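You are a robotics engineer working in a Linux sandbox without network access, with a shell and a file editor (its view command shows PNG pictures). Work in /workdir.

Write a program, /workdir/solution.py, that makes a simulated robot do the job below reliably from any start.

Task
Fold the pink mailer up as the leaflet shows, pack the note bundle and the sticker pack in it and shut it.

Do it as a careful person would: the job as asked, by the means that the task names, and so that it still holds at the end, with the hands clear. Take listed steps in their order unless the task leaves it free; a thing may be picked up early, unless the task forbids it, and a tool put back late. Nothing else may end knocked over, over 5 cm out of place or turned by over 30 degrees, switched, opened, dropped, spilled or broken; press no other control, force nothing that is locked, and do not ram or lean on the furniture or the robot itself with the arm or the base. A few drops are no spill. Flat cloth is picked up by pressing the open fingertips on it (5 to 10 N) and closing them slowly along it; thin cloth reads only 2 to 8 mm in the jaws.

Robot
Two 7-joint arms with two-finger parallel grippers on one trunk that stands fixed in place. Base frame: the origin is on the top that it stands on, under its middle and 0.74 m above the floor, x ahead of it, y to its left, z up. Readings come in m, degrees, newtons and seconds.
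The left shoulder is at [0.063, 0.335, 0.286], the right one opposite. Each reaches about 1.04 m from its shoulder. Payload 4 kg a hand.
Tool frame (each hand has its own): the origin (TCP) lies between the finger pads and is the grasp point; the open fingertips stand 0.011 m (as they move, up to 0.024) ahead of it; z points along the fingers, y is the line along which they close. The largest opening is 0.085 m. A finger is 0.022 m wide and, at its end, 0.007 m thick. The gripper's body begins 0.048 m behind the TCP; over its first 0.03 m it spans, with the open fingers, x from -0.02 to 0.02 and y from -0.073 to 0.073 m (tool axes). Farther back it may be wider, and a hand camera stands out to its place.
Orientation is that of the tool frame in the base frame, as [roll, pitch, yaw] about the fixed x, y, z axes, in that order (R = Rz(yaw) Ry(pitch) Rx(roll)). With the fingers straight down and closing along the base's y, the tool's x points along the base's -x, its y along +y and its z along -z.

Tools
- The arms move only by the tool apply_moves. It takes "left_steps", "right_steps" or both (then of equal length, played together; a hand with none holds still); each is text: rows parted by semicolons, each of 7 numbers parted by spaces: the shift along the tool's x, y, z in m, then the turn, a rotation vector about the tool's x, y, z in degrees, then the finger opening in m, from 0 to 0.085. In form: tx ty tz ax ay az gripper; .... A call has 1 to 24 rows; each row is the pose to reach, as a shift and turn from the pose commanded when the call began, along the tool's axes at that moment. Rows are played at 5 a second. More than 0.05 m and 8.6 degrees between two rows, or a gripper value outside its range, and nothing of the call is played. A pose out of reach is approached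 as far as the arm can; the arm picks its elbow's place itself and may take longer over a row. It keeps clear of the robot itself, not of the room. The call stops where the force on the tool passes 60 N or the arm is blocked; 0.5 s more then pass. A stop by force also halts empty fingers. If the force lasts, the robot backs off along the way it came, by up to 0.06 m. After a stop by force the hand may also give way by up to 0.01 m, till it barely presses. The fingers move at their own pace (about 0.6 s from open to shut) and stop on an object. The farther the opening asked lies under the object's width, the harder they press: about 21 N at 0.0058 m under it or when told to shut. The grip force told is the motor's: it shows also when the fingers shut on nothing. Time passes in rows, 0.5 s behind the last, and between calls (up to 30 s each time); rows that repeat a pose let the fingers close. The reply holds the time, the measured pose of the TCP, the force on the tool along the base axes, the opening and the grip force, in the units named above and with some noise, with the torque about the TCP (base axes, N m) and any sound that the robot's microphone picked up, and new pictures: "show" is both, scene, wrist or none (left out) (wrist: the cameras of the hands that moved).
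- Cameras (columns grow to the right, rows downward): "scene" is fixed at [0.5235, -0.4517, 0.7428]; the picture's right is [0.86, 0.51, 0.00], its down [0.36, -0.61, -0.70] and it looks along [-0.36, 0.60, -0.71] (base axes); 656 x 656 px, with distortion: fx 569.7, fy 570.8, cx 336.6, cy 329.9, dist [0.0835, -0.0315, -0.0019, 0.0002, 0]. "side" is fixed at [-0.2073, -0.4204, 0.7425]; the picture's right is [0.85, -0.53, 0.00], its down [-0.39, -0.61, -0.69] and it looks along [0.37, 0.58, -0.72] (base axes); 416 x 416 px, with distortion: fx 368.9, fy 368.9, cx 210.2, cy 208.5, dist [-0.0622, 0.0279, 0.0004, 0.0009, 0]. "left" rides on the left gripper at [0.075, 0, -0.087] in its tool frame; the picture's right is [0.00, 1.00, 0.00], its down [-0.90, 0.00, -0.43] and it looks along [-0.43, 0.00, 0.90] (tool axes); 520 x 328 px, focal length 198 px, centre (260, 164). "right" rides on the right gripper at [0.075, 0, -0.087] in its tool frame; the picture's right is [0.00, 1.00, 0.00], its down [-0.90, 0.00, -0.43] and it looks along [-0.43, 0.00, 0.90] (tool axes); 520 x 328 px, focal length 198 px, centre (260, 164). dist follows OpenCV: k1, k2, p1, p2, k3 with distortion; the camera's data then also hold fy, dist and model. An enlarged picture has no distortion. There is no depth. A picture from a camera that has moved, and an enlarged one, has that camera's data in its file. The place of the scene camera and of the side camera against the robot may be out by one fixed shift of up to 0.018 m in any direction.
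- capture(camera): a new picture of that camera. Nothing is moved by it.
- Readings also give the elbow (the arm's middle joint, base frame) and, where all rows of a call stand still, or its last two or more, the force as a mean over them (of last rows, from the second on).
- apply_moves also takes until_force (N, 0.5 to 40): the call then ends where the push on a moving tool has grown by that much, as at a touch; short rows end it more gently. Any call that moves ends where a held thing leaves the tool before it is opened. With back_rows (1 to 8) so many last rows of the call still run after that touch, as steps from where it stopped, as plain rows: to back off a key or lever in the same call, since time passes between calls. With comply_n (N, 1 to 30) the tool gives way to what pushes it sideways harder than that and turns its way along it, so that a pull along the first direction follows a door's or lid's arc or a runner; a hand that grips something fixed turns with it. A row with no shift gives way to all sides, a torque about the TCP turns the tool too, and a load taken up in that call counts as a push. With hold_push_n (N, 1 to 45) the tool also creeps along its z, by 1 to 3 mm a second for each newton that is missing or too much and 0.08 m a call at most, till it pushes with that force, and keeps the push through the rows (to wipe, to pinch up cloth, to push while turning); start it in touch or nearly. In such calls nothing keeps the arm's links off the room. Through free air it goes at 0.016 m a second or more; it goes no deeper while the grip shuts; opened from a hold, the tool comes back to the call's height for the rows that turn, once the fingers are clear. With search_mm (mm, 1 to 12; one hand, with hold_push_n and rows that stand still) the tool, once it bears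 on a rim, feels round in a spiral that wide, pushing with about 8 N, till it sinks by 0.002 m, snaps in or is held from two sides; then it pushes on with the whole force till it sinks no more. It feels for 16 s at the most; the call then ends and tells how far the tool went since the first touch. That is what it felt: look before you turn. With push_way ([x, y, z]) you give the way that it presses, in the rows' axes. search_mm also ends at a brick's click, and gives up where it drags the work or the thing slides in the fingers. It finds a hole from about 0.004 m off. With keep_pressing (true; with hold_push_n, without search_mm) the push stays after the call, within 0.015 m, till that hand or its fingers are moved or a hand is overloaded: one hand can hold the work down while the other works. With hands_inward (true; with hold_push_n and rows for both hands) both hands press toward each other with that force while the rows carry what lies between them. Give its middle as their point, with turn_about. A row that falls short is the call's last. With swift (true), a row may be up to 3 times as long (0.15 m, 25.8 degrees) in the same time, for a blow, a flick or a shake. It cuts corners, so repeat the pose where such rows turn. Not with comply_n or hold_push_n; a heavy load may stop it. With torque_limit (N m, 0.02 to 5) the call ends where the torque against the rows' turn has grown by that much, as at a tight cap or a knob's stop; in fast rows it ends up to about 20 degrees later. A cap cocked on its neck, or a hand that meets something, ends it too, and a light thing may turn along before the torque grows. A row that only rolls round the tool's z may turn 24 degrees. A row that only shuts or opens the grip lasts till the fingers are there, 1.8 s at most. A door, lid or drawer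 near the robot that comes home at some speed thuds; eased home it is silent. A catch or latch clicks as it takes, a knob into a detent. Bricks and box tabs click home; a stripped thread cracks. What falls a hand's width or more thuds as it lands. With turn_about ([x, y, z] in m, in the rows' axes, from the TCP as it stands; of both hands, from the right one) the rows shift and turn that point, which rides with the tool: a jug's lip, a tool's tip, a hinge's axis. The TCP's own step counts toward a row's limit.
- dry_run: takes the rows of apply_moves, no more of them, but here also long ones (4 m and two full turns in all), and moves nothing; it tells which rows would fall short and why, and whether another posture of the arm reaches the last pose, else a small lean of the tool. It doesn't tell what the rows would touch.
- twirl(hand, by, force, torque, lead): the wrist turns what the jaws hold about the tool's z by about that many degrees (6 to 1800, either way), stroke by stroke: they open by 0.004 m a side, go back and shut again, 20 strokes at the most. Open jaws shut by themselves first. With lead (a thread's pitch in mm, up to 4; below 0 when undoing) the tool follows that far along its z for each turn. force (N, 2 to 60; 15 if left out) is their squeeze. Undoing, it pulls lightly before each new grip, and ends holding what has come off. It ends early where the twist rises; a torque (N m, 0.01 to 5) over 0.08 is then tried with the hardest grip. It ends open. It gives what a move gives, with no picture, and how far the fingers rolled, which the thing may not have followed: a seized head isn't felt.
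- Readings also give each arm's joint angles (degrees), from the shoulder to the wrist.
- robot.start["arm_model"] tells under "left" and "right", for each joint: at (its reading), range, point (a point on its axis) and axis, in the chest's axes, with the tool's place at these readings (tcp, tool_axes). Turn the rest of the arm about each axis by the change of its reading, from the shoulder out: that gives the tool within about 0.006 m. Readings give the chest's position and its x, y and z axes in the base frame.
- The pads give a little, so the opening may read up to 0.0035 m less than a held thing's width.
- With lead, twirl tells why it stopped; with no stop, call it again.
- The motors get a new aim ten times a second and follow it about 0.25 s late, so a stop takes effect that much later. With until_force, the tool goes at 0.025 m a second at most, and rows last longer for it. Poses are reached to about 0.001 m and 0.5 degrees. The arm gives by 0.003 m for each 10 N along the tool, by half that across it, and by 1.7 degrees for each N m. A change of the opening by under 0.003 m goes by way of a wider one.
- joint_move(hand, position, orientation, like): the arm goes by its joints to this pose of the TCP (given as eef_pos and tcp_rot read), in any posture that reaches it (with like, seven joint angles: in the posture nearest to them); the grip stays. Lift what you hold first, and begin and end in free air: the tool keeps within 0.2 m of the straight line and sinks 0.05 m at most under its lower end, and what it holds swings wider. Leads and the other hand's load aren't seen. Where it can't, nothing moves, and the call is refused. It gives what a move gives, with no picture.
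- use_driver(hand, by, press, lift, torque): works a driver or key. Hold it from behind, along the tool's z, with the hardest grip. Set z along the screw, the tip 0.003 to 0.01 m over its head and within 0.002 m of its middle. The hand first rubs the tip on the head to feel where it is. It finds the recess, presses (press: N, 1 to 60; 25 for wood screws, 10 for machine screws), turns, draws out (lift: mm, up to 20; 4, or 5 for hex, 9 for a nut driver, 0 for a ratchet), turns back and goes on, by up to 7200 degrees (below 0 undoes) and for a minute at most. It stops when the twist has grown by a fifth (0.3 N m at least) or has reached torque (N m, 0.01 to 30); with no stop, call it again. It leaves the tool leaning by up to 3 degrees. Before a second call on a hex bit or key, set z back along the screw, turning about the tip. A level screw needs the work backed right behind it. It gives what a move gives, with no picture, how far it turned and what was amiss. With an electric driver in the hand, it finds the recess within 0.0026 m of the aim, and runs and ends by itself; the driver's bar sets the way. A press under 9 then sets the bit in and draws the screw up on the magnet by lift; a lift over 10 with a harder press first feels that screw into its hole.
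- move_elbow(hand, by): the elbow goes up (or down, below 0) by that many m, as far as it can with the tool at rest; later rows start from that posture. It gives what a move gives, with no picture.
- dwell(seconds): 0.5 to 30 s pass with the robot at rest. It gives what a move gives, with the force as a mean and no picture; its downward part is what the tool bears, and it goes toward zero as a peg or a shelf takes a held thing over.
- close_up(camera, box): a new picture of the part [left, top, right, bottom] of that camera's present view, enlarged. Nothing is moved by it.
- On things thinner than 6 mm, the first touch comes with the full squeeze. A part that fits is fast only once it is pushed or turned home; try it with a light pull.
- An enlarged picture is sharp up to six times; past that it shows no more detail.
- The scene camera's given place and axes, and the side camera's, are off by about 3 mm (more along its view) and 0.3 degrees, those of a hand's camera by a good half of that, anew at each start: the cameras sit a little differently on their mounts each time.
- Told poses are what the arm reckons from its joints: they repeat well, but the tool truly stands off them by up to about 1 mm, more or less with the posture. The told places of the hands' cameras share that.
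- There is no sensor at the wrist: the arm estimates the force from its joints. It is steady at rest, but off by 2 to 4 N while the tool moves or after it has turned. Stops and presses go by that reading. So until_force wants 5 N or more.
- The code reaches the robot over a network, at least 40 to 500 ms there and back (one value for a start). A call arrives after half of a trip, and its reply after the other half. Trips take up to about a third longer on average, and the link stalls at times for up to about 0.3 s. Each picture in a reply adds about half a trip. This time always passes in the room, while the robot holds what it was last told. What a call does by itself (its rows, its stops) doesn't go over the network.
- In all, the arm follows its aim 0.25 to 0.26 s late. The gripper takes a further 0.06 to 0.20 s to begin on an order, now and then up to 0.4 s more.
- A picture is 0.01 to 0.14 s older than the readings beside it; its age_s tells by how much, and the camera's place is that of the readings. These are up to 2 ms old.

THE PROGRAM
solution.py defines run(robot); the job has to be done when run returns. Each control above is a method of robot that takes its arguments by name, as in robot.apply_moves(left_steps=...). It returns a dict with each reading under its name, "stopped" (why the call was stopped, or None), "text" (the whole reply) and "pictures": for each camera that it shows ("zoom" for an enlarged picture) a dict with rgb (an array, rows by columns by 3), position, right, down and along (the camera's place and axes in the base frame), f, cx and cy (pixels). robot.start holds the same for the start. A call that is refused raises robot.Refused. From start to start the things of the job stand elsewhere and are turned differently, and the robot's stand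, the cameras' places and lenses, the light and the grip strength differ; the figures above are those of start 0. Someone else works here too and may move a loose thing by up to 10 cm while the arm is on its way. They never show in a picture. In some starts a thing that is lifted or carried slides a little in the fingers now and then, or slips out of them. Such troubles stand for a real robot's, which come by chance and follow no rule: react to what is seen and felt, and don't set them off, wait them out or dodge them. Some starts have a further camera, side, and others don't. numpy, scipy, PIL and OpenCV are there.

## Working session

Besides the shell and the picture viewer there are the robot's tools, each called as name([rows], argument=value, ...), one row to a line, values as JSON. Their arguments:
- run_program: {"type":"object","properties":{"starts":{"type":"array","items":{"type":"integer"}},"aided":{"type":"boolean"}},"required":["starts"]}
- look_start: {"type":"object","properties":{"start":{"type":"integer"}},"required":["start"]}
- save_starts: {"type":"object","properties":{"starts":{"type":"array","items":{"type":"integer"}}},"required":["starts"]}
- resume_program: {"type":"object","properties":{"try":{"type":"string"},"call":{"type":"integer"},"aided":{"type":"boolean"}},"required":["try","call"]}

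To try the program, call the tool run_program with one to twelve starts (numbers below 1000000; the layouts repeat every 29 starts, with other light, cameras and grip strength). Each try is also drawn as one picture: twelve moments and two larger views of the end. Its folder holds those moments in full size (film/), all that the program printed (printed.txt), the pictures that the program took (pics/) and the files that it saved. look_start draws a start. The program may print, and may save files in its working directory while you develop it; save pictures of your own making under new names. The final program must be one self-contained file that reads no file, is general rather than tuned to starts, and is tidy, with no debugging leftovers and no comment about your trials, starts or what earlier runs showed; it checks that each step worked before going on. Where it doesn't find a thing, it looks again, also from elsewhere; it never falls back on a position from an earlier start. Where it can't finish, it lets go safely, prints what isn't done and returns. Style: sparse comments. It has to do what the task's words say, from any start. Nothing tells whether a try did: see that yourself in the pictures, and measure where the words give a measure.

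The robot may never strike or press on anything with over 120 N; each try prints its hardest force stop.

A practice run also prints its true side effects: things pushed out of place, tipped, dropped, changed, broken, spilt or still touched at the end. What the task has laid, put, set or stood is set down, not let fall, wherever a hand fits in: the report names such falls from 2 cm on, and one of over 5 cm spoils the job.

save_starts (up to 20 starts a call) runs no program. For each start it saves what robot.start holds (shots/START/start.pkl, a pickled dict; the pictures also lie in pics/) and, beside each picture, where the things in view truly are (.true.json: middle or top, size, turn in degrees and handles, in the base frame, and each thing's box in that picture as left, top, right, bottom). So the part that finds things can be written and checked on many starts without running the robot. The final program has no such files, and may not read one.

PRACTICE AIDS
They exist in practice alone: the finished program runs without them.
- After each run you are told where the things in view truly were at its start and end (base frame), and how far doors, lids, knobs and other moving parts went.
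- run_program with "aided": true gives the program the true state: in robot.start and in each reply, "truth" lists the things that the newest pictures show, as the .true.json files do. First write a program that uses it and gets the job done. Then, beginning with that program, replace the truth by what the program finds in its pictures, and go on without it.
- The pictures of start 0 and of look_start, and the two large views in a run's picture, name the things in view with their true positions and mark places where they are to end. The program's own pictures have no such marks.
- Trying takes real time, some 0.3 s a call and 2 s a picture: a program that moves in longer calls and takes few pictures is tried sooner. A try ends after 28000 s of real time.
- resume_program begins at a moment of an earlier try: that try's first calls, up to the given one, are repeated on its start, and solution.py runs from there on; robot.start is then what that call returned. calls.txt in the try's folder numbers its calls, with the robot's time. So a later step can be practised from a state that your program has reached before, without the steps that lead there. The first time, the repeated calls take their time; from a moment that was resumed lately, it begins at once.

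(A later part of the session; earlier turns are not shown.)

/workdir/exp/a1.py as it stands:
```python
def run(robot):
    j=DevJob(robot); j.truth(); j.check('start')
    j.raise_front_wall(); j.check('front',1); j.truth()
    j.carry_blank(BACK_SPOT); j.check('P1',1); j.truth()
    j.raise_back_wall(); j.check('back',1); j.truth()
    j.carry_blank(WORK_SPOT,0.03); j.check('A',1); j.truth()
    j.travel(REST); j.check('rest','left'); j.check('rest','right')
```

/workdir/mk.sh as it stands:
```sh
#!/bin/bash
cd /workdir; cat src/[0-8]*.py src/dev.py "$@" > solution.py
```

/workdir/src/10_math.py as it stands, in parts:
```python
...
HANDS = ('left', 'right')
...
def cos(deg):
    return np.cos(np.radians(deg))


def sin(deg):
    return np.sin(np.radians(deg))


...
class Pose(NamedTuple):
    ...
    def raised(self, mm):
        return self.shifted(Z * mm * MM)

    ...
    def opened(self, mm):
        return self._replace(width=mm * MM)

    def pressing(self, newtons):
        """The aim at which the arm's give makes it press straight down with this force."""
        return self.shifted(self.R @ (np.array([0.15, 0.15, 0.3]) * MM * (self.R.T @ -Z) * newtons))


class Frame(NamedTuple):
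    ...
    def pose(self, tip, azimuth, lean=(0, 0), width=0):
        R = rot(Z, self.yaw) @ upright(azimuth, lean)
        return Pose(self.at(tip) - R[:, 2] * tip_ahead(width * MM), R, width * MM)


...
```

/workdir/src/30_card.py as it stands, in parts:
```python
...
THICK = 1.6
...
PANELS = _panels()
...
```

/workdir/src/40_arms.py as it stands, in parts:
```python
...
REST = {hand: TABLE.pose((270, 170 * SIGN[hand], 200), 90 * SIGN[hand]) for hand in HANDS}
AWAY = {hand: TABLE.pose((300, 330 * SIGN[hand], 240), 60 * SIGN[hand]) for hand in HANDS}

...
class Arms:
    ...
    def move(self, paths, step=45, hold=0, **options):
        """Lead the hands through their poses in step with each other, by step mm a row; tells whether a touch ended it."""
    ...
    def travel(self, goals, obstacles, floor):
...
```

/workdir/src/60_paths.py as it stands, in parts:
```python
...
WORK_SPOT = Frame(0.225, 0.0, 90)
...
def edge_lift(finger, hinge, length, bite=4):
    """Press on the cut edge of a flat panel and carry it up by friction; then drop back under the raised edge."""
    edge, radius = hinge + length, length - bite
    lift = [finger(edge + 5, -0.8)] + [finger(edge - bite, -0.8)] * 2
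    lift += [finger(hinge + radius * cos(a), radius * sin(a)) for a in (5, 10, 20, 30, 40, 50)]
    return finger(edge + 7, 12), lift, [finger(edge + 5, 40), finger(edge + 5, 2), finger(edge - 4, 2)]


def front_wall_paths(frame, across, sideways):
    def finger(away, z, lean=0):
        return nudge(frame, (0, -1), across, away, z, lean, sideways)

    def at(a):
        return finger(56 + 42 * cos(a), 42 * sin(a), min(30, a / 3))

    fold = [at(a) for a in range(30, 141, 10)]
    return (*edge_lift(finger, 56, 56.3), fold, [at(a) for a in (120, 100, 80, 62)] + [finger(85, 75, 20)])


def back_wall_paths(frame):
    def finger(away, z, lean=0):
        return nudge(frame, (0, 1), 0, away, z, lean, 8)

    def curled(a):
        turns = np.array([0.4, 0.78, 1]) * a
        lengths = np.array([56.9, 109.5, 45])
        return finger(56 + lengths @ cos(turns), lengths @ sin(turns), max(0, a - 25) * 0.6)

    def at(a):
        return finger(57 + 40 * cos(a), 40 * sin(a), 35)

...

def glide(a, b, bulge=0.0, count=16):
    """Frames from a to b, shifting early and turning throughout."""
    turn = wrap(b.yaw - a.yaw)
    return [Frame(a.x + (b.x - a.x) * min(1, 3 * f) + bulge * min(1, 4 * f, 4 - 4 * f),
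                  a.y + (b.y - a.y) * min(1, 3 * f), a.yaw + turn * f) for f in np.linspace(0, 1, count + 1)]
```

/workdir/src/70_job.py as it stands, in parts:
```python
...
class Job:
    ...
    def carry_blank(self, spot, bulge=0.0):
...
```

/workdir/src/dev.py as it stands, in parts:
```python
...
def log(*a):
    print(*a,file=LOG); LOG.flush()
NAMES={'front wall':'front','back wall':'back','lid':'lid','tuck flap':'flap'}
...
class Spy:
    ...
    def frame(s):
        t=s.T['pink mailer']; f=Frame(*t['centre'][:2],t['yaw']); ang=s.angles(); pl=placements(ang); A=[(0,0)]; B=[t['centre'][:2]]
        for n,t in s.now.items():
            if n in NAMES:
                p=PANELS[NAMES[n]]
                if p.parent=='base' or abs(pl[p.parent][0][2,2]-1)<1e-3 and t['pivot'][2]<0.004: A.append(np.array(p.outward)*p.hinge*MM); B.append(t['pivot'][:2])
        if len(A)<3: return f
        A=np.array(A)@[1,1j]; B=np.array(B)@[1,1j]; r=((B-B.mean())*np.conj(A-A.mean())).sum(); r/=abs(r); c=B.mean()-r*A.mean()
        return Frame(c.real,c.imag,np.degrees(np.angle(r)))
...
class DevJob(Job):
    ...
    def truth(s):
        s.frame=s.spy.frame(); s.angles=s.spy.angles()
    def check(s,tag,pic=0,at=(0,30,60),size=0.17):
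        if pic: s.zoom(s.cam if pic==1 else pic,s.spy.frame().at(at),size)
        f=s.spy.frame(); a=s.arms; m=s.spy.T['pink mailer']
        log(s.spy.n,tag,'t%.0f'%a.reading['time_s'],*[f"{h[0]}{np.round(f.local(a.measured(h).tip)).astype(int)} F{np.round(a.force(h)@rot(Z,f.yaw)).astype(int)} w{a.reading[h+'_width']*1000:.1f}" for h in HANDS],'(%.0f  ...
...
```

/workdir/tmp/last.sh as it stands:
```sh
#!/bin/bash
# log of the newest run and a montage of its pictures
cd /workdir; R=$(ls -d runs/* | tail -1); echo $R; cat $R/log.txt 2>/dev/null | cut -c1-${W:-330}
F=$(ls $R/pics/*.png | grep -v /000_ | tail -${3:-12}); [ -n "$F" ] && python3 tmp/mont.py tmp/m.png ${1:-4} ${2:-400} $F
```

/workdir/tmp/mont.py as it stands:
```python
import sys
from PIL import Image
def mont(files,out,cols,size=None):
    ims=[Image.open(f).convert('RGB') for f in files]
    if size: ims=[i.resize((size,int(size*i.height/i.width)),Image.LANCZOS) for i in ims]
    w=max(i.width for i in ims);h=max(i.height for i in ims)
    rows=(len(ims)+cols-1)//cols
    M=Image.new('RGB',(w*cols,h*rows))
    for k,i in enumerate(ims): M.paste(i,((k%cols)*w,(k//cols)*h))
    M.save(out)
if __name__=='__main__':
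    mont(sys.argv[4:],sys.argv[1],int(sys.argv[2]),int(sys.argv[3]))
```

run_program(starts=[24,28], aided=true)

```text
start 24: the program crashed; ended at 37 s after 16 calls; force stops 0; side effects: none; picture: runs/012_start24/film.png
truly, at the start (base frame, m): pink mailer middle [0.201, -0.034, 0.001], turned 87.0 degrees; note bundle middle [0.236, -0.314, 0.009], turned 73.0 degrees; pink mailer inside top [0.197, -0.034, 0.002], turned 87.0 degrees; sticker pack middle [0.2, 0.343, 0.009], turned -81.0 degrees; pink mailer right front ear middle [0.289, 0.07, 0.001], turned to -0.0 degrees (shut 90.0, open 0.0); pink mailer front wall middle [0.285, -0.038, 0.001], turned to 0.0 degrees (shut 90.0, open 0.0); pink mailer right inner wall middle [0.21, 0.141, 0.001], turned to 0.0 degrees (shut 90.0, open 0.0); pink mailer right wall top middle [0.208, 0.111, 0.001], turned to 0.0 degrees (shut 90.0, open 0.0); pink mailer right outer wall middle [0.207, 0.08, 0.001], turned to -0.0 degrees (shut 90.0, open 0.0); pink mailer left front ear middle [0.279, -0.146, 0.001], turned to -0.0 degrees (shut 90.0, open 0.0); pink mailer left inner wall middle [0.193, -0.21, 0.001], turned to 0.0 degrees (shut 90.0, open 0.0); pink mailer left wall top middle [0.194, -0.179, 0.001], turned to 0.0 degrees (shut 90.0, open 0.0); pink mailer left outer wall middle [0.196, -0.149, 0.001], turned to -0.0 degrees (shut 90.0, open 0.0); pink mailer right back ear middle [0.124, 0.078, 0.001], turned to 0.0 degrees (shut 90.0, open 0.0); pink mailer back wall middle [0.117, -0.03, 0.001], turned to -0.0 degrees (shut 90.0, open 0.0)
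truly, at the end (base frame, m): pink mailer middle [0.201, -0.035, 0.001], turned 87.0 degrees; note bundle middle [0.236, -0.314, 0.009], turned 73.0 degrees; pink mailer inside top [0.197, -0.034, 0.002], turned 87.0 degrees; sticker pack middle [0.2, 0.343, 0.009], turned -81.0 degrees; pink mailer front wall middle [0.285, -0.039, 0.001], turned to 0.0 degrees (shut 90.0, open 0.0); pink mailer back wall middle [0.117, -0.03, 0.001], turned to 0.0 degrees (shut 90.0, open 0.0); pink mailer right outer wall middle [0.207, 0.08, 0.001], turned to 0.0 degrees (shut 90.0, open 0.0); pink mailer right front ear middle [0.289, 0.069, 0.001], turned to 0.0 degrees (shut 90.0, open 0.0); pink mailer left outer wall middle [0.196, -0.149, 0.001], turned to 0.0 degrees (shut 90.0, open 0.0); pink mailer right wall top middle [0.208, 0.111, 0.001], turned to -0.0 degrees (shut 90.0, open 0.0); pink mailer left front ear middle [0.279, -0.146, 0.001], turned to 0.0 degrees (shut 90.0, open 0.0); pink mailer right back ear middle [0.124, 0.077, 0.001], turned to 0.0 degrees (shut 90.0, open 0.0); pink mailer left back ear middle [0.113, -0.138, 0.001], turned to 0.0 degrees (shut 90.0, open 0.0); pink mailer left wall top middle [0.194, -0.18, 0.001], turned to -0.0 degrees (shut 90.0, open 0.0); pink mailer right inner wall middle [0.21, 0.141, 0.001], turned to -0.0 degrees (shut 90.0, open 0.0); pink mailer lid middle [0.034, -0.026, 0.001], turned to -0.0 degrees (shut 90.0, open 0.0)
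truly, parts that move: pink mailer right front ear turns from 90 (shut) to 0 (open) degrees: -0 at the start, -0 to -0 on the way, 0 at the end; pink mailer front wall turns from 90 (shut) to 0 (open) degrees: 0 at the start, 0 to 0 on the way, 0 at the end; pink mailer right inner wall turns from 90 (shut) to 0 (open) degrees: 0 at the start, 0 to 0 on the way, -0 at the end; pink mailer right wall top turns from 90 (shut) to 0 (open) degrees: 0 at the start, 0 to 0 on the way, -0 at the end; pink mailer right outer wall turns from 90 (shut) to 0 (open) degrees: -0 at the start, -0 to -0 on the way, 0 at the end; pink mailer left front ear turns from 90 (shut) to 0 (open) degrees: -0 at the start, -0 to -0 on the way, 0 at the end; pink mailer left inner wall turns from 90 (shut) to 0 (open) degrees: 0 at the start, 0 to 0 on the way, -0 at the end; pink mailer left wall top turns from 90 (shut) to 0 (open) degrees: 0 at the start, 0 to 0 on the way, -0 at the end
Traceback (most recent call last):
  File "solution.py", line 635, in run
    j.raise_back_wall(); j.check('back',1); j.truth()
    ~~~~~~~~~~~~~~~~~^^
  File "solution.py", line 563, in raise_back_wall
    self.travel({'left': ready, 'right': hold.raised(12)})
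    ~~~~~~~~~~~^^^^^^^^^^^^^^^^^^^^^^^^^^^^^^^^^^^^^^^^^^^
  File "solution.py", line 630, in travel
    super().travel(goals,*a,**k); s.joints()
    ~~~~~~~~~~~~~~^^^^^^^^^^^^^^
  File "solution.py", line 505, in travel
    self.arms.travel(goals, self.obstacles(), 0.035)
    ~~~~~~~~~~~~~~~~^^^^^^^^^^^^^^^^^^^^^^^^^^^^^^^^
  File "solution.py", line 425, in travel
    raise Trouble('there is no clear way for the hands')
<run_path>.Trouble: there is no clear way for the hands

start 28: the program crashed; ended at 41 s after 17 calls; force stops 0; side effects: none; picture: runs/012_start28/film.png
truly, at the start (base frame, m): pink mailer middle [0.212, -0.016, 0.001], turned 84.0 degrees; note bundle middle [0.27, -0.386, 0.009], turned -47.0 degrees; pink mailer inside top [0.208, -0.016, 0.002], turned 84.0 degrees; sticker pack middle [0.202, 0.329, 0.009], turned -153.0 degrees; pink mailer left front ear middle [0.283, -0.133, 0.001], turned to -0.0 degrees (shut 90.0, open 0.0); pink mailer right front ear middle [0.306, 0.082, 0.001], turned to -0.0 degrees (shut 90.0, open 0.0); pink mailer left inner wall middle [0.193, -0.191, 0.001], turned to 0.0 degrees (shut 90.0, open 0.0); pink mailer left wall top middle [0.196, -0.161, 0.001], turned to 0.0 degrees (shut 90.0, open 0.0); pink mailer right inner wall middle [0.231, 0.158, 0.001], turned to 0.0 degrees (shut 90.0, open 0.0); pink mailer right wall top middle [0.228, 0.128, 0.001], turned to 0.0 degrees (shut 90.0, open 0.0); pink mailer left outer wall middle [0.199, -0.13, 0.001], turned to -0.0 degrees (shut 90.0, open 0.0); pink mailer right outer wall middle [0.224, 0.097, 0.001], turned to -0.0 degrees (shut 90.0, open 0.0); pink mailer front wall middle [0.296, -0.026, 0.001], turned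 to 0.0 degrees (shut 90.0, open 0.0); slotted wall middle [0.222, -0.545, 0.044], turned 90.0 degrees; plywood wall middle [0.184, -0.545, 0.044], turned 90.0 degrees; pink mailer right back ear middle [0.141, 0.1, 0.001], turned to 0.0 degrees (shut 90.0, open 0.0)
truly, at the end (base frame, m): pink mailer middle [0.212, -0.017, 0.001], turned 84.0 degrees; note bundle middle [0.27, -0.386, 0.009], turned -47.0 degrees; pink mailer inside top [0.208, -0.016, 0.002], turned 84.0 degrees; sticker pack middle [0.202, 0.329, 0.009], turned -153.0 degrees; pink mailer front wall middle [0.296, -0.026, 0.001], turned to 0.0 degrees (shut 90.0, open 0.0); pink mailer back wall middle [0.128, -0.007, 0.001], turned to 0.0 degrees (shut 90.0, open 0.0); pink mailer left outer wall middle [0.199, -0.13, 0.001], turned to 0.0 degrees (shut 90.0, open 0.0); pink mailer right outer wall middle [0.224, 0.097, 0.001], turned to 0.0 degrees (shut 90.0, open 0.0); pink mailer left front ear middle [0.283, -0.133, 0.001], turned to 0.0 degrees (shut 90.0, open 0.0); pink mailer left back ear middle [0.118, -0.115, 0.001], turned to 0.0 degrees (shut 90.0, open 0.0); pink mailer right front ear middle [0.306, 0.082, 0.001], turned to 0.0 degrees (shut 90.0, open 0.0); pink mailer left wall top middle [0.196, -0.161, 0.001], turned to -0.0 degrees (shut 90.0, open 0.0); pink mailer right back ear middle [0.141, 0.1, 0.001], turned to 0.0 degrees (shut 90.0, open 0.0); pink mailer right wall top middle [0.228, 0.128, 0.001], turned to -0.0 degrees (shut 90.0, open 0.0); pink mailer left inner wall middle [0.193, -0.191, 0.001], turned to -0.0 degrees (shut 90.0, open 0.0); pink mailer lid middle [0.045, 0.002, 0.001], turned to -0.0 degrees (shut 90.0, open 0.0)
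truly, parts that move: pink mailer left front ear turns from 90 (shut) to 0 (open) degrees: -0 at the start, -0 to -0 on the way, 0 at the end; pink mailer right front ear turns from 90 (shut) to 0 (open) degrees: -0 at the start, -0 to -0 on the way, 0 at the end; pink mailer left inner wall turns from 90 (shut) to 0 (open) degrees: 0 at the start, 0 to 0 on the way, -0 at the end; pink mailer left wall top turns from 90 (shut) to 0 (open) degrees: 0 at the start, 0 to 0 on the way, -0 at the end; pink mailer right inner wall turns from 90 (shut) to 0 (open) degrees: 0 at the start, 0 to 0 on the way, -0 at the end; pink mailer right wall top turns from 90 (shut) to 0 (open) degrees: 0 at the start, 0 to 0 on the way, -0 at the end; pink mailer left outer wall turns from 90 (shut) to 0 (open) degrees: -0 at the start, -0 to -0 on the way, 0 at the end; pink mailer right outer wall turns from 90 (shut) to 0 (open) degrees: -0 at the start, -0 to -0 on the way, 0 at the end
Traceback (most recent call last):
  File "solution.py", line 635, in run
    j.raise_back_wall(); j.check('back',1); j.truth()
    ~~~~~~~~~~~~~~~~~^^
  File "solution.py", line 563, in raise_back_wall
    self.travel({'left': ready, 'right': hold.raised(12)})
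    ~~~~~~~~~~~^^^^^^^^^^^^^^^^^^^^^^^^^^^^^^^^^^^^^^^^^^^
  File "solution.py", line 630, in travel
    super().travel(goals,*a,**k); s.joints()
    ~~~~~~~~~~~~~~^^^^^^^^^^^^^^
  File "solution.py", line 505, in travel
    self.arms.travel(goals, self.obstacles(), 0.035)
    ~~~~~~~~~~~~~~~~^^^^^^^^^^^^^^^^^^^^^^^^^^^^^^^^
  File "solution.py", line 425, in travel
    raise Trouble('there is no clear way for the hands')
<run_path>.Trouble: there is no clear way for the hands
```

```bash
cd /workdir; cat runs/012_start24/log.txt | cut -c1-260; tmp/last.sh 4 380 12
```

```text
0 start t0 l[ 148 -238  238] F[0 0 0] w85.2 r[-215 -273  254] F[0 0 0] w85.2 (209 -35 90.6 z1 t0) 
   J [ 74  36  -6 119  31  27  43] [ 44  36   0 117   0  27 -43]
3 lift t11 l[-9  6  3] F[ 4  1 21] w0.0 r[ -19 -109   41] F[-1  0  0] w0.0 (201 -34 87.2 z1 t0) 
6 over t21 l[-9  6  3] F[ 5  0 22] w0.0 r[-23 -42  22] F[-1  1  1] w0.0 (201 -35 87.2 z1 t0) 
9 front t24 l[-9  7 26] F[-1  1 -1] w0.0 r[ -19 -104   72] F[0 0 1] w0.0 (201 -35 87.3 z1 t0) 
   J [ 52  31  -5 110   4  39  34] [ 12  -7  12 121   1  65 -62]
12 grip t30 l[ 30 -57  26] F[-2  0 -1] w0.0 r[-291 -112  239] F[-2  1  2] w0.0 (201 -35 87.3 z1 t0) 
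13 carried t34 l[ 11 -17  26] F[ 0 -1 -2] w0.0 r[-291 -112  239] F[-2  1  2] w0.0 (201 -35 87.2 z1 t0) 
16 P1 t37 l[ 11 -17  71] F[-1 -1 -1] w24.8 r[-291 -112  239] F[-2  1  2] w0.0 (201 -35 87.2 z1 t0) 
runs/012_start28
0 start t0 l[ 189 -202  311] F[0 0 0] w85.3 r[-263 -251  221] F[0 0 0] w85.3 (220 -18 87.3 z1 t0) 
   J [ 68  35 -10 122  38  25  41] [ 45  37   1 114  -1  29 -46]
3 lift t11 l[-9  6  3] F[ 5  1 21] w0.0 r[ -18 -111   40] F[ 5 -2  5] w0.0 (212 -17 83.6 z1 t0) 
6 over t21 l[-9  6  3] F[ 5  1 22] w0.0 r[-23 -44  22] F[7 0 2] w0.0 (212 -17 83.6 z1 t0) 
9 front t23 l[-8  6 27] F[ 0 -1 -1] w0.0 r[ -19 -105   71] F[7 0 4] w0.0 (212 -17 83.7 z1 t0) 
   J [  81   35   41  112  -32   45 -105] [ 13  -7  12 122   2  65 -62]
13 grip t35 l[ 30 -56  26] F[ 1  1 -1] w0.0 r[-303 -121  239] F[5 0 2] w0.0 (212 -17 83.7 z1 t0) 
14 carried t39 l[-7 -7 26] F[ 0 -1 -1] w0.0 r[-303 -121  239] F[5 0 2] w0.0 (212 -17 83.7 z1 t0) 
17 P1 t41 l[-7 -7 72] F[ 1  2 -2] w24.7 r[-303 -121  239] F[5 0 2] w0.0 (212 -17 83.7 z1 t0) 
```

```bash
cd /workdir && python3 - <<'E'
p='src/dev.py'; s=open(p).read()
s=s.replace("            if n in NAMES:\n                p=PANELS","            if n in NAMES and 'ear' not in n and 'wing' not in n:\n                p=PANELS")
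s+='''def run(robot):
    import traceback
    try: main(DevJob(robot))
    except Exception: log(traceback.format_exc()[-900:])
'''
open(p,'w').write(s)
p='exp/a1.py'; s=open(p).read().replace('def run(robot):\n    j=DevJob(robot); ','def main(j):\n    '); open(p,'w').write(s)
E
sed -i 's/(300, 330 \* SIGN/(330, 320 * SIGN/' src/40_arms.py; ./mk.sh exp/a1.py
```

```text
(no output)
```

run_program(starts=[24], aided=true)

```text
start 24: the program ran to its end; ended at 97 s after 45 calls; force stops 0; side effects: none; picture: runs/013_start24/film.png
truly, at the start (base frame, m): pink mailer middle [0.201, -0.034, 0.001], turned 87.0 degrees; note bundle middle [0.236, -0.314, 0.009], turned 73.0 degrees; pink mailer inside top [0.197, -0.034, 0.002], turned 87.0 degrees; sticker pack middle [0.2, 0.343, 0.009], turned -81.0 degrees; pink mailer right front ear middle [0.289, 0.07, 0.001], turned to -0.0 degrees (shut 90.0, open 0.0); pink mailer front wall middle [0.285, -0.038, 0.001], turned to 0.0 degrees (shut 90.0, open 0.0); pink mailer right inner wall middle [0.21, 0.141, 0.001], turned to 0.0 degrees (shut 90.0, open 0.0); pink mailer right wall top middle [0.208, 0.111, 0.001], turned to 0.0 degrees (shut 90.0, open 0.0); pink mailer right outer wall middle [0.207, 0.08, 0.001], turned to -0.0 degrees (shut 90.0, open 0.0); pink mailer left front ear middle [0.279, -0.146, 0.001], turned to -0.0 degrees (shut 90.0, open 0.0); pink mailer left inner wall middle [0.193, -0.21, 0.001], turned to 0.0 degrees (shut 90.0, open 0.0); pink mailer left wall top middle [0.194, -0.179, 0.001], turned to 0.0 degrees (shut 90.0, open 0.0); pink mailer left outer wall middle [0.196, -0.149, 0.001], turned to -0.0 degrees (shut 90.0, open 0.0); pink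 mailer right back ear middle [0.124, 0.078, 0.001], turned to 0.0 degrees (shut 90.0, open 0.0); pink mailer back wall middle [0.117, -0.03, 0.001], turned to -0.0 degrees (shut 90.0, open 0.0)
truly, at the end (base frame, m): pink mailer middle [0.225, -0.001, 0.001], turned 90.0 degrees; note bundle middle [0.236, -0.314, 0.009], turned 73.0 degrees; pink mailer inside top [0.221, -0.001, 0.002], turned 90.0 degrees; sticker pack middle [0.216, 0.356, 0.009], turned -57.0 degrees; pink mailer right front ear middle [0.285, 0.107, 0.028], turned to -0.7 degrees (shut 90.0, open 0.0); pink mailer left front ear middle [0.286, -0.109, 0.028], turned to -0.7 degrees (shut 90.0, open 0.0); pink mailer right inner wall middle [0.225, 0.174, 0.002], turned to -0.0 degrees (shut 90.0, open 0.0); pink mailer left inner wall middle [0.226, -0.177, 0.001], turned to 0.0 degrees (shut 90.0, open 0.0); pink mailer right wall top middle [0.225, 0.144, 0.001], turned to -0.0 degrees (shut 90.0, open 0.0); pink mailer left wall top middle [0.226, -0.146, 0.001], turned to 0.0 degrees (shut 90.0, open 0.0); pink mailer right outer wall middle [0.225, 0.113, 0.001], turned to 0.3 degrees (shut 90.0, open 0.0); pink mailer left outer wall middle [0.226, -0.116, 0.001], turned to 0.1 degrees (shut 90.0, open 0.0); pink mailer front wall middle [0.286, -0.001, 0.029], turned to 81.1 degrees (shut 90.0, open 0.0); pink mailer right back ear middle [0.142, 0.107, 0.001], turned to 0.3 degrees (shut 90.0, open 0.0); pink mailer left back ear middle [0.143, -0.109, 0.001], turned to 0.2 degrees (shut 90.0, open 0.0); pink mailer back wall middle [0.141, -0.001, 0.001], turned to -0.2 degrees (shut 90.0, open 0.0)
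truly, parts that move: pink mailer right front ear turns from 90 (shut) to 0 (open) degrees: -0 at the start, -5.9 to -0 on the way, -0.7 at the end; pink mailer front wall turns from 90 (shut) to 0 (open) degrees: 0 at the start, 0 to 140.6 on the way, 81.1 at the end; pink mailer right inner wall turns from 90 (shut) to 0 (open) degrees: 0 at the start, 0 to 0 on the way, -0 at the end; pink mailer right wall top turns from 90 (shut) to 0 (open) degrees: 0 at the start, 0 to 0 on the way, -0 at the end; pink mailer right outer wall turns from 90 (shut) to 0 (open) degrees: -0 at the start, -0 to 0.3 on the way, 0.3 at the end; pink mailer left front ear turns from 90 (shut) to 0 (open) degrees: -0 at the start, -5.9 to -0 on the way, -0.7 at the end; pink mailer left inner wall turns from 90 (shut) to 0 (open) degrees: 0 at the start, 0 to 0 on the way, 0 at the end; pink mailer left wall top turns from 90 (shut) to 0 (open) degrees: 0 at the start, 0 to 0 on the way, 0 at the end
```

```bash
cd /workdir; tmp/last.sh 4 380 12
```

```text
runs/013_start24
0 start t0 l[ 162 -236  238] F[0 0 0] w85.2 r[-198 -293  254] F[0 0 0] w85.2 (201 -34 87.1 z1 t0) 
   J [ 73  36  -9 120  35  27  41] [ 44  35   0 119   0  26 -46]
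3 lift t12 l[-7 14  3] F[ 4  1 23] w0.0 r[ -25 -105   42] F[-3 -9  4] w0.0 (201 -34 87.3 z1 t0) front=48
6 over t22 l[-7 14  3] F[ 4  1 23] w0.0 r[-24 -34  22] F[-3 -3  3] w0.0 (201 -35 87.2 z1 t0) front=141 fe-=-6 fe+=-6
9 front t25 l[-7 14 26] F[ 0  2 -2] w0.0 r[-25 -95  71] F[0 1 0] w0.0 (201 -35 87.2 z1 t0) front=81
   J [ 54  30  -7 113   5  37  29] [ 14  -3  11 118   1  65 -63]
12 grip t31 l[ 30 -56  26] F[-1 -2 -1] w2.0 r[-279 -139  240] F[-1  1  2] w0.0 (202 -35 87.4 z1 t0) front=90
13 carried t35 l[ 30 -56  26] F[ 2  0 -1] w2.0 r[ 256 -276  240] F[ 0 -2  2] w0.0 (215 39 -25.3 z1 t0) front=90
16 P1 t38 l[ 29 -56  72] F[ 1  1 -2] w24.8 r[ 255 -276  240] F[ 0 -1  2] w0.0 (215 39 -25.3 z1 t0) front=81
   J [ 31  35  31 130 -30  30 -42] [  54   35   -6  124  -22   19 -128]
21 lift t51 l[ -1 281  28] F[0 8 1] w0.0 r[  0 -20   3] F[ 1 -5 23] w0.0 (215 39 -25.4 z1 t0) front=81 flap=14 lid=5
23 lift t55 l[ -1 216 140] F[ 0 -2  0] w0.0 r[  0 -20   3] F[ 1 -5 23] w0.0 (215 39 -25.4 z1 t0) front=81 lid=7
25 slide t57 l[ -1 142 137] F[ 0 -2 -1] w0.0 r[  0 -20   3] F[ 1 -5 22] w0.0 (215 39 -25.4 z1 t0) front=81 lid=7
27 slide t60 l[-1 66 36] F[ 0 -1  0] w0.0 r[  0 -20   3] F[ 1 -4 22] w0.0 (215 39 -25.6 z1 t0) front=81 lid=8
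30 over t67 l[ 0 33 19] F[ 1 -2 -1] w0.0 r[  0 -20   3] F[ 1 -4 22] w0.0 (215 39 -25.4 z1 t0) front=81 lid=8
32 left t70 l[ -1 179  55] F[ 1 -1  0] w0.0 r[  0 -20   3] F[ 1 -4 22] w0.0 (215 39 -25.4 z1 t0) front=81 lid=8
34 back t71 l[ -1 179  55] F[ 0 -1 -1] w0.0 r[  0 -21  27] F[ 1 -1 -1] w0.0 (215 39 -25.4 z1 t0) front=81 lid=8
   J [ 50  31 -24 114  19  39 120] [  8  -2   6 117   0  65 -62]
38 grip t84 l[ 30 -56  26] F[ 0  0 -1] w2.0 r[ 257 -275  240] F[ 0 -1  1] w0.0 (214 38 -25.1 z1 t0) front=90
39 carried t88 l[ 30 -56  26] F[-2 -1  0] w2.0 r[-320 -104  240] F[-1  0  1] w0.0 (225 -1 90.2 z1 t0) front=90
42 A t90 l[ 30 -56  71] F[-2  0 -1] w24.8 r[-320 -104  240] F[-1  0  1] w0.0 (225 -1 90.2 z1 t0) front=81
   J [  91   -2   53  125    2   56 -129] [  24    0  -13  123    0   56 -127]
44 rest t97 l[171 -44 199] F[-1  0 -1] w0.0 r[-169  -44  200] F[-1  0  2] w0.0 (225 -1 90.2 z1 t0) front=81
45 rest t97 l[171 -44 199] F[-1  0 -1] w0.0 r[-169  -44  200] F[-1  0  2] w0.0 (225 -1 90.2 z1 t0) front=81
```

View /workdir/tmp/m.png

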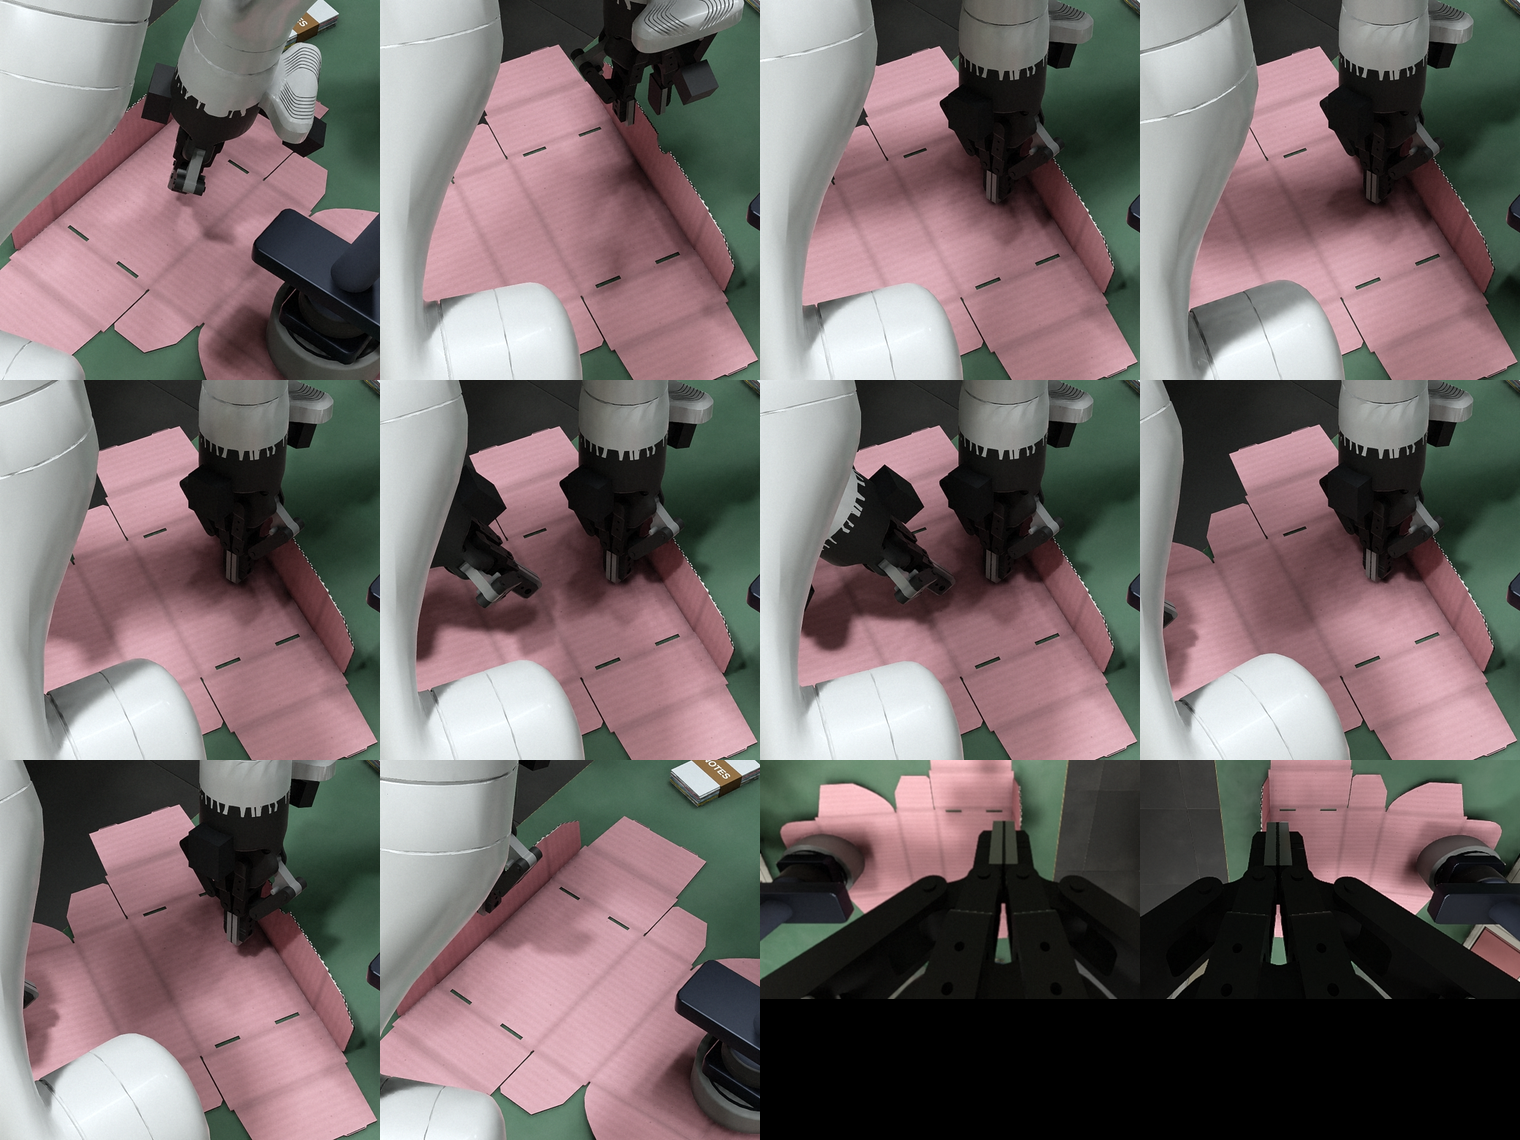

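```bash
cd /workdir && cat > exp/a2.py <<'E'
def main(j):
    j.spy.capture(camera='scene'); j.truth(); j.cam='side'
    arms=j.arms
    ready, lift, fold, leave = back_wall_paths(j.frame)
    hold = j.frame.pose((0, -20, THICK), -65, (10, -5))
    j.travel({'left': ready, 'right': hold.raised(12)})
    arms.move({'left': ready, 'right': hold.pressing(28)}, step=6)
    j.check('pre',1,(0,190,40),0.13)
    arms.move({'left': lift[:5]}, step=5); j.check('l')
    for k,p in enumerate(lift[5:]):
        arms.move({'left':p},step=12); j.check('l',1,(0,190,60),0.13)
E
./mk.sh exp/a2.py
```

```text
(no output)
```

resume_program(try="013_start24", call=16, aided=true)

```text
start 24: the program ran to its end; ended at 61 s after 19 calls; force stops 0; side effects: wj mailer is still touched; picture: runs/014_start24/film.png
truly, at the start (base frame, m): pink mailer middle [0.201, -0.034, 0.001], turned 87.0 degrees; note bundle middle [0.236, -0.314, 0.009], turned 73.0 degrees; pink mailer inside top [0.197, -0.034, 0.002], turned 87.0 degrees; sticker pack middle [0.2, 0.343, 0.009], turned -81.0 degrees; pink mailer right front ear middle [0.289, 0.07, 0.001], turned to -0.0 degrees (shut 90.0, open 0.0); pink mailer front wall middle [0.285, -0.038, 0.001], turned to 0.0 degrees (shut 90.0, open 0.0); pink mailer right inner wall middle [0.21, 0.141, 0.001], turned to 0.0 degrees (shut 90.0, open 0.0); pink mailer right wall top middle [0.208, 0.111, 0.001], turned to 0.0 degrees (shut 90.0, open 0.0); pink mailer right outer wall middle [0.207, 0.08, 0.001], turned to -0.0 degrees (shut 90.0, open 0.0); pink mailer left front ear middle [0.279, -0.146, 0.001], turned to -0.0 degrees (shut 90.0, open 0.0); pink mailer left inner wall middle [0.193, -0.21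, 0.001], turned to 0.0 degrees (shut 90.0, open 0.0); pink mailer left wall top middle [0.194, -0.179, 0.001], turned to 0.0 degrees (shut 90.0, open 0.0); pink mailer left outer wall middle [0.196, -0.149, 0.001], turned to -0.0 degrees (shut 90.0, open 0.0); pink mailer right back ear middle [0.124, 0.078, 0.001], turned to 0.0 degrees (shut 90.0, open 0.0); pink mailer back wall middle [0.117, -0.03, 0.001], turned to -0.0 degrees (shut 90.0, open 0.0)
truly, at the end (base frame, m): pink mailer middle [0.215, 0.039, 0.001], turned -25.0 degrees; note bundle middle [0.236, -0.314, 0.009], turned 73.0 degrees; pink mailer inside top [0.216, 0.042, 0.002], turned -25.0 degrees; sticker pack middle [0.216, 0.356, 0.009], turned -57.0 degrees; pink mailer front wall middle [0.189, -0.016, 0.029], turned to 81.0 degrees (shut 90.0, open 0.0); pink mailer back wall middle [0.251, 0.115, 0.001], turned to -0.0 degrees (shut 90.0, open 0.0); pink mailer right front ear middle [0.287, -0.062, 0.028], turned to -0.7 degrees (shut 90.0, open 0.0); pink mailer right outer wall middle [0.318, -0.01, 0.001], turned to 0.0 degrees (shut 90.0, open 0.0); pink mailer left front ear middle [0.091, 0.03, 0.028], turned to -0.7 degrees (shut 90.0, open 0.0); pink mailer left outer wall middle [0.111, 0.087, 0.001], turned to 0.2 degrees (shut 90.0, open 0.0); pink mailer tuck flap middle [0.32, 0.262, 0.019], turned to 0.2 degrees (shut 90.0, open 0.0); pink mailer right wall top middle [0.346, -0.024, 0.001], turned to -0.0 degrees (shut 90.0, open 0.0); pink mailer right back ear middle [0.348, 0.067, 0.001], turned to 0.1 degrees (shut 90.0, open 0.0); pink mailer left wall top middle [0.083, 0.101, 0.001], turned to 0.0 degrees (shut 90.0, open 0.0); pink mailer left back ear middle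 [0.153, 0.16, 0.001], turned to 0.2 degrees (shut 90.0, open 0.0); pink mailer lid middle [0.286, 0.19, 0.008], turned to 7.4 degrees (shut 90.0, open 0.0)
truly, parts that move: pink mailer right front ear turns from 90 (shut) to 0 (open) degrees: -0 at the start, -5.9 to -0 on the way, -0.7 at the end; pink mailer front wall turns from 90 (shut) to 0 (open) degrees: 0 at the start, 0 to 140.6 on the way, 81 at the end; pink mailer right inner wall turns from 90 (shut) to 0 (open) degrees: 0 at the start, 0 to 0 on the way, -0 at the end; pink mailer right wall top turns from 90 (shut) to 0 (open) degrees: 0 at the start, 0 to 0 on the way, -0 at the end; pink mailer right outer wall turns from 90 (shut) to 0 (open) degrees: -0 at the start, -0 to 0.1 on the way, 0 at the end; pink mailer left front ear turns from 90 (shut) to 0 (open) degrees: -0 at the start, -5.9 to -0 on the way, -0.7 at the end; pink mailer left inner wall turns from 90 (shut) to 0 (open) degrees: 0 at the start, 0 to 0 on the way, 0 at the end; pink mailer left wall top turns from 90 (shut) to 0 (open) degrees: 0 at the start, 0 to 0 on the way, 0 at the end
```

```bash
cd /workdir && tmp/last.sh 4 380 8
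```

```text
runs/014_start24
   J [ 31  35  31 130 -29  30 -42] [  54   35   -6  124  -22   20 -129]
6 pre t48 l[  1 290  13] F[ 0 -3 -1] w0.0 r[  0 -19   3] F[ 1 -2 22] w0.0 (215 39 -25.3 z1 t0) front=81
7 l t52 l[  1 284  14] F[ 0 10 -1] w0.0 r[  0 -19   3] F[ 1 -3 22] w0.0 (215 39 -25.4 z1 t0) front=81 flap=5 lid=3
9 l t53 l[  1 282  28] F[0 8 1] w0.0 r[  0 -19   3] F[ 1 -3 22] w0.0 (215 38 -25.4 z1 t0) front=81 flap=12 lid=6
11 l t54 l[  1 275  55] F[2 6 1] w0.0 r[  0 -19   3] F[ 1 -3 22] w0.0 (215 38 -25.4 z1 t0) front=81 flap=14 lid=15
13 l t56 l[  1 265  79] F[2 5 0] w0.0 r[  0 -19   3] F[ 1 -3 22] w0.0 (215 38 -25.4 z1 t0) front=81 flap=11 back=2 lid=22
15 l t58 l[  0 251 101] F[0 1 1] w0.0 r[  0 -19   3] F[ 1 -3 22] w0.0 (215 38 -25.4 z1 t0) front=81 flap=9 back=4 lid=30
17 l t59 l[  0 235 121] F[ 1 -1 -1] w0.0 r[  0 -19   3] F[ 1 -3 22] w0.0 (215 38 -25.4 z1 t0) front=81 lid=7
19 l t60 l[  0 216 139] F[ 0 -2  0] w0.0 r[  0 -19   3] F[ 1 -3 22] w0.0 (215 39 -25.4 z1 t0) front=81 lid=7
```

View /workdir/tmp/m.png

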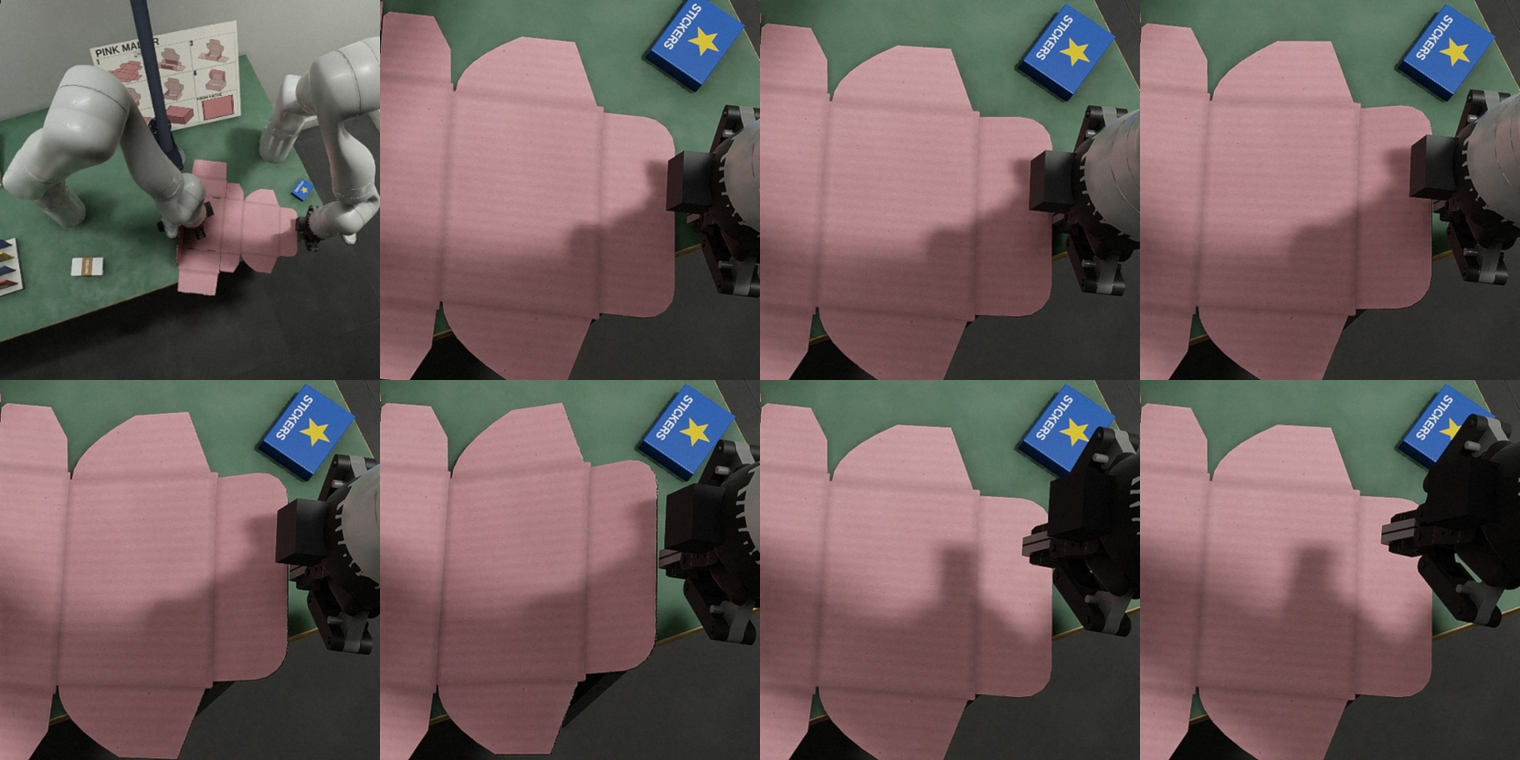

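```bash
cd /workdir && python3 - <<'E'
p='src/60_paths.py'; s=open(p).read()
a=s.index('    def curled'); b=s.index('def glide')
s=s[:a]+'''    def at(a):
        return finger(57 + 40 * cos(a), 40 * sin(a), 35)

    scoop = [finger(262, 12, 10), finger(256, 28, 22)]
    scoop += [finger(away, z, 35) for away, z in ((240, 55), (205, 95), (165, 118), (127, 120), (96, 96), (73, 54))]
    return (*edge_lift(finger, 222.4, 50), scoop + [at(a) for a in (90, 100, 110, 120, 130, 140, 144)],
            [at(a) for a in (125, 105, 85, 65)] + [finger(170, 60, 35)])


'''+s[b:]
open(p,'w').write(s)
E
cat > exp/a2.py <<'E'
def main(j):
    j.spy.capture(camera='scene'); j.truth(); j.cam='side'
    arms=j.arms
    ready, lift, under, fold, leave = back_wall_paths(j.frame)
    hold = j.frame.pose((0, -20, THICK), -65, (10, -5))
    j.travel({'left': ready, 'right': hold.raised(12)})
    arms.move({'left': ready, 'right': hold.pressing(32)}, step=6)
    j.check('pre',1,(0,190,40),0.13)
    arms.move({'left': lift}, step=5); j.check('lift')
    arms.move({'left': under}, step=20); j.check('under')
    for k,p in enumerate(fold):
        arms.move({'left':p},step=15); j.check('l',k in (1,3,5,7,9,12),(0,150-8*k,80),0.14)
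    arms.move({'left':p},hold=12); j.check('over',1,(0,40,80),0.14)
    arms.move({'left':leave}); j.check('left')
    arms.move({'right':hold.raised(25)}); j.check('end',1,(0,40,80),0.14)
    j.truth(); j.carry_blank(WORK_SPOT,0.03); j.truth(); j.travel({h:REST[h].opened(85) for h in HANDS}); j.check('A','left')
E
./mk.sh exp/a2.py
```

```text
(no output)
```

resume_program(try="013_start24", call=16, aided=true)

```text
start 24: the program ran to its end; ended at 111 s after 45 calls; force stops 0; side effects: none; picture: runs/015_start24/film.png
truly, at the start (base frame, m): pink mailer middle [0.201, -0.034, 0.001], turned 87.0 degrees; note bundle middle [0.236, -0.314, 0.009], turned 73.0 degrees; pink mailer inside top [0.197, -0.034, 0.002], turned 87.0 degrees; sticker pack middle [0.2, 0.343, 0.009], turned -81.0 degrees; pink mailer right front ear middle [0.289, 0.07, 0.001], turned to -0.0 degrees (shut 90.0, open 0.0); pink mailer front wall middle [0.285, -0.038, 0.001], turned to 0.0 degrees (shut 90.0, open 0.0); pink mailer right inner wall middle [0.21, 0.141, 0.001], turned to 0.0 degrees (shut 90.0, open 0.0); pink mailer right wall top middle [0.208, 0.111, 0.001], turned to 0.0 degrees (shut 90.0, open 0.0); pink mailer right outer wall middle [0.207, 0.08, 0.001], turned to -0.0 degrees (shut 90.0, open 0.0); pink mailer left front ear middle [0.279, -0.146, 0.001], turned to -0.0 degrees (shut 90.0, open 0.0); pink mailer left inner wall middle [0.193, -0.21, 0.001], turned to 0.0 degrees (shut 90.0, open 0.0); pink mailer left wall top middle [0.194, -0.179, 0.001], turned to 0.0 degrees (shut 90.0, open 0.0); pink mailer left outer wall middle [0.196, -0.149, 0.001], turned to -0.0 degrees (shut 90.0, open 0.0); pink mailer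 right back ear middle [0.124, 0.078, 0.001], turned to 0.0 degrees (shut 90.0, open 0.0); pink mailer back wall middle [0.117, -0.03, 0.001], turned to -0.0 degrees (shut 90.0, open 0.0)
truly, at the end (base frame, m): pink mailer middle [0.226, -0.001, 0.001], turned 90.0 degrees; note bundle middle [0.236, -0.314, 0.009], turned 73.0 degrees; pink mailer inside top [0.222, -0.001, 0.002], turned 90.0 degrees; sticker pack middle [0.216, 0.356, 0.009], turned -57.0 degrees; pink mailer left front ear middle [0.286, -0.109, 0.028], turned to -0.7 degrees (shut 90.0, open 0.0); pink mailer right front ear middle [0.287, 0.107, 0.028], turned to -0.7 degrees (shut 90.0, open 0.0); pink mailer left lid wing middle [0.105, -0.099, 0.09], turned to 0.1 degrees (shut 90.0, open 0.0); pink mailer right lid wing middle [0.106, 0.099, 0.09], turned to 0.1 degrees (shut 90.0, open 0.0); pink mailer left inner wall middle [0.226, -0.176, 0.001], turned to 0.0 degrees (shut 90.0, open 0.0); pink mailer right inner wall middle [0.226, 0.175, 0.001], turned to -0.0 degrees (shut 90.0, open 0.0); pink mailer left wall top middle [0.226, -0.146, 0.001], turned to 0.0 degrees (shut 90.0, open 0.0); pink mailer right wall top middle [0.226, 0.145, 0.001], turned to -0.0 degrees (shut 90.0, open 0.0); pink mailer left outer wall middle [0.226, -0.115, 0.001], turned to 0.1 degrees (shut 90.0, open 0.0); pink mailer right outer wall middle [0.226, 0.114, 0.001], turned to 0.3 degrees (shut 90.0, open 0.0); pink mailer left back ear middle [0.159, -0.108, 0.026], turned to -0.8 degrees (shut 90.0, open 0.0); pink mailer right back ear middle [0.16, 0.108, 0.026], turned to -0.8 degrees (shut 90.0, open 0.0)
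truly, parts that move: pink mailer right front ear turns from 90 (shut) to 0 (open) degrees: -0 at the start, -0.7 to -0 on the way, -0.7 at the end; pink mailer front wall turns from 90 (shut) to 0 (open) degrees: 0 at the start, 0 to 90 on the way, 81.1 at the end; pink mailer right inner wall turns from 90 (shut) to 0 (open) degrees: 0 at the start, 0 to 0 on the way, -0 at the end; pink mailer right wall top turns from 90 (shut) to 0 (open) degrees: 0 at the start, 0 to 0 on the way, -0 at the end; pink mailer right outer wall turns from 90 (shut) to 0 (open) degrees: -0 at the start, -0 to 0.3 on the way, 0.3 at the end; pink mailer left front ear turns from 90 (shut) to 0 (open) degrees: -0 at the start, -0.7 to -0 on the way, -0.7 at the end; pink mailer left inner wall turns from 90 (shut) to 0 (open) degrees: 0 at the start, 0 to 0 on the way, 0 at the end; pink mailer left wall top turns from 90 (shut) to 0 (open) degrees: 0 at the start, 0 to 0 on the way, 0 at the end
```

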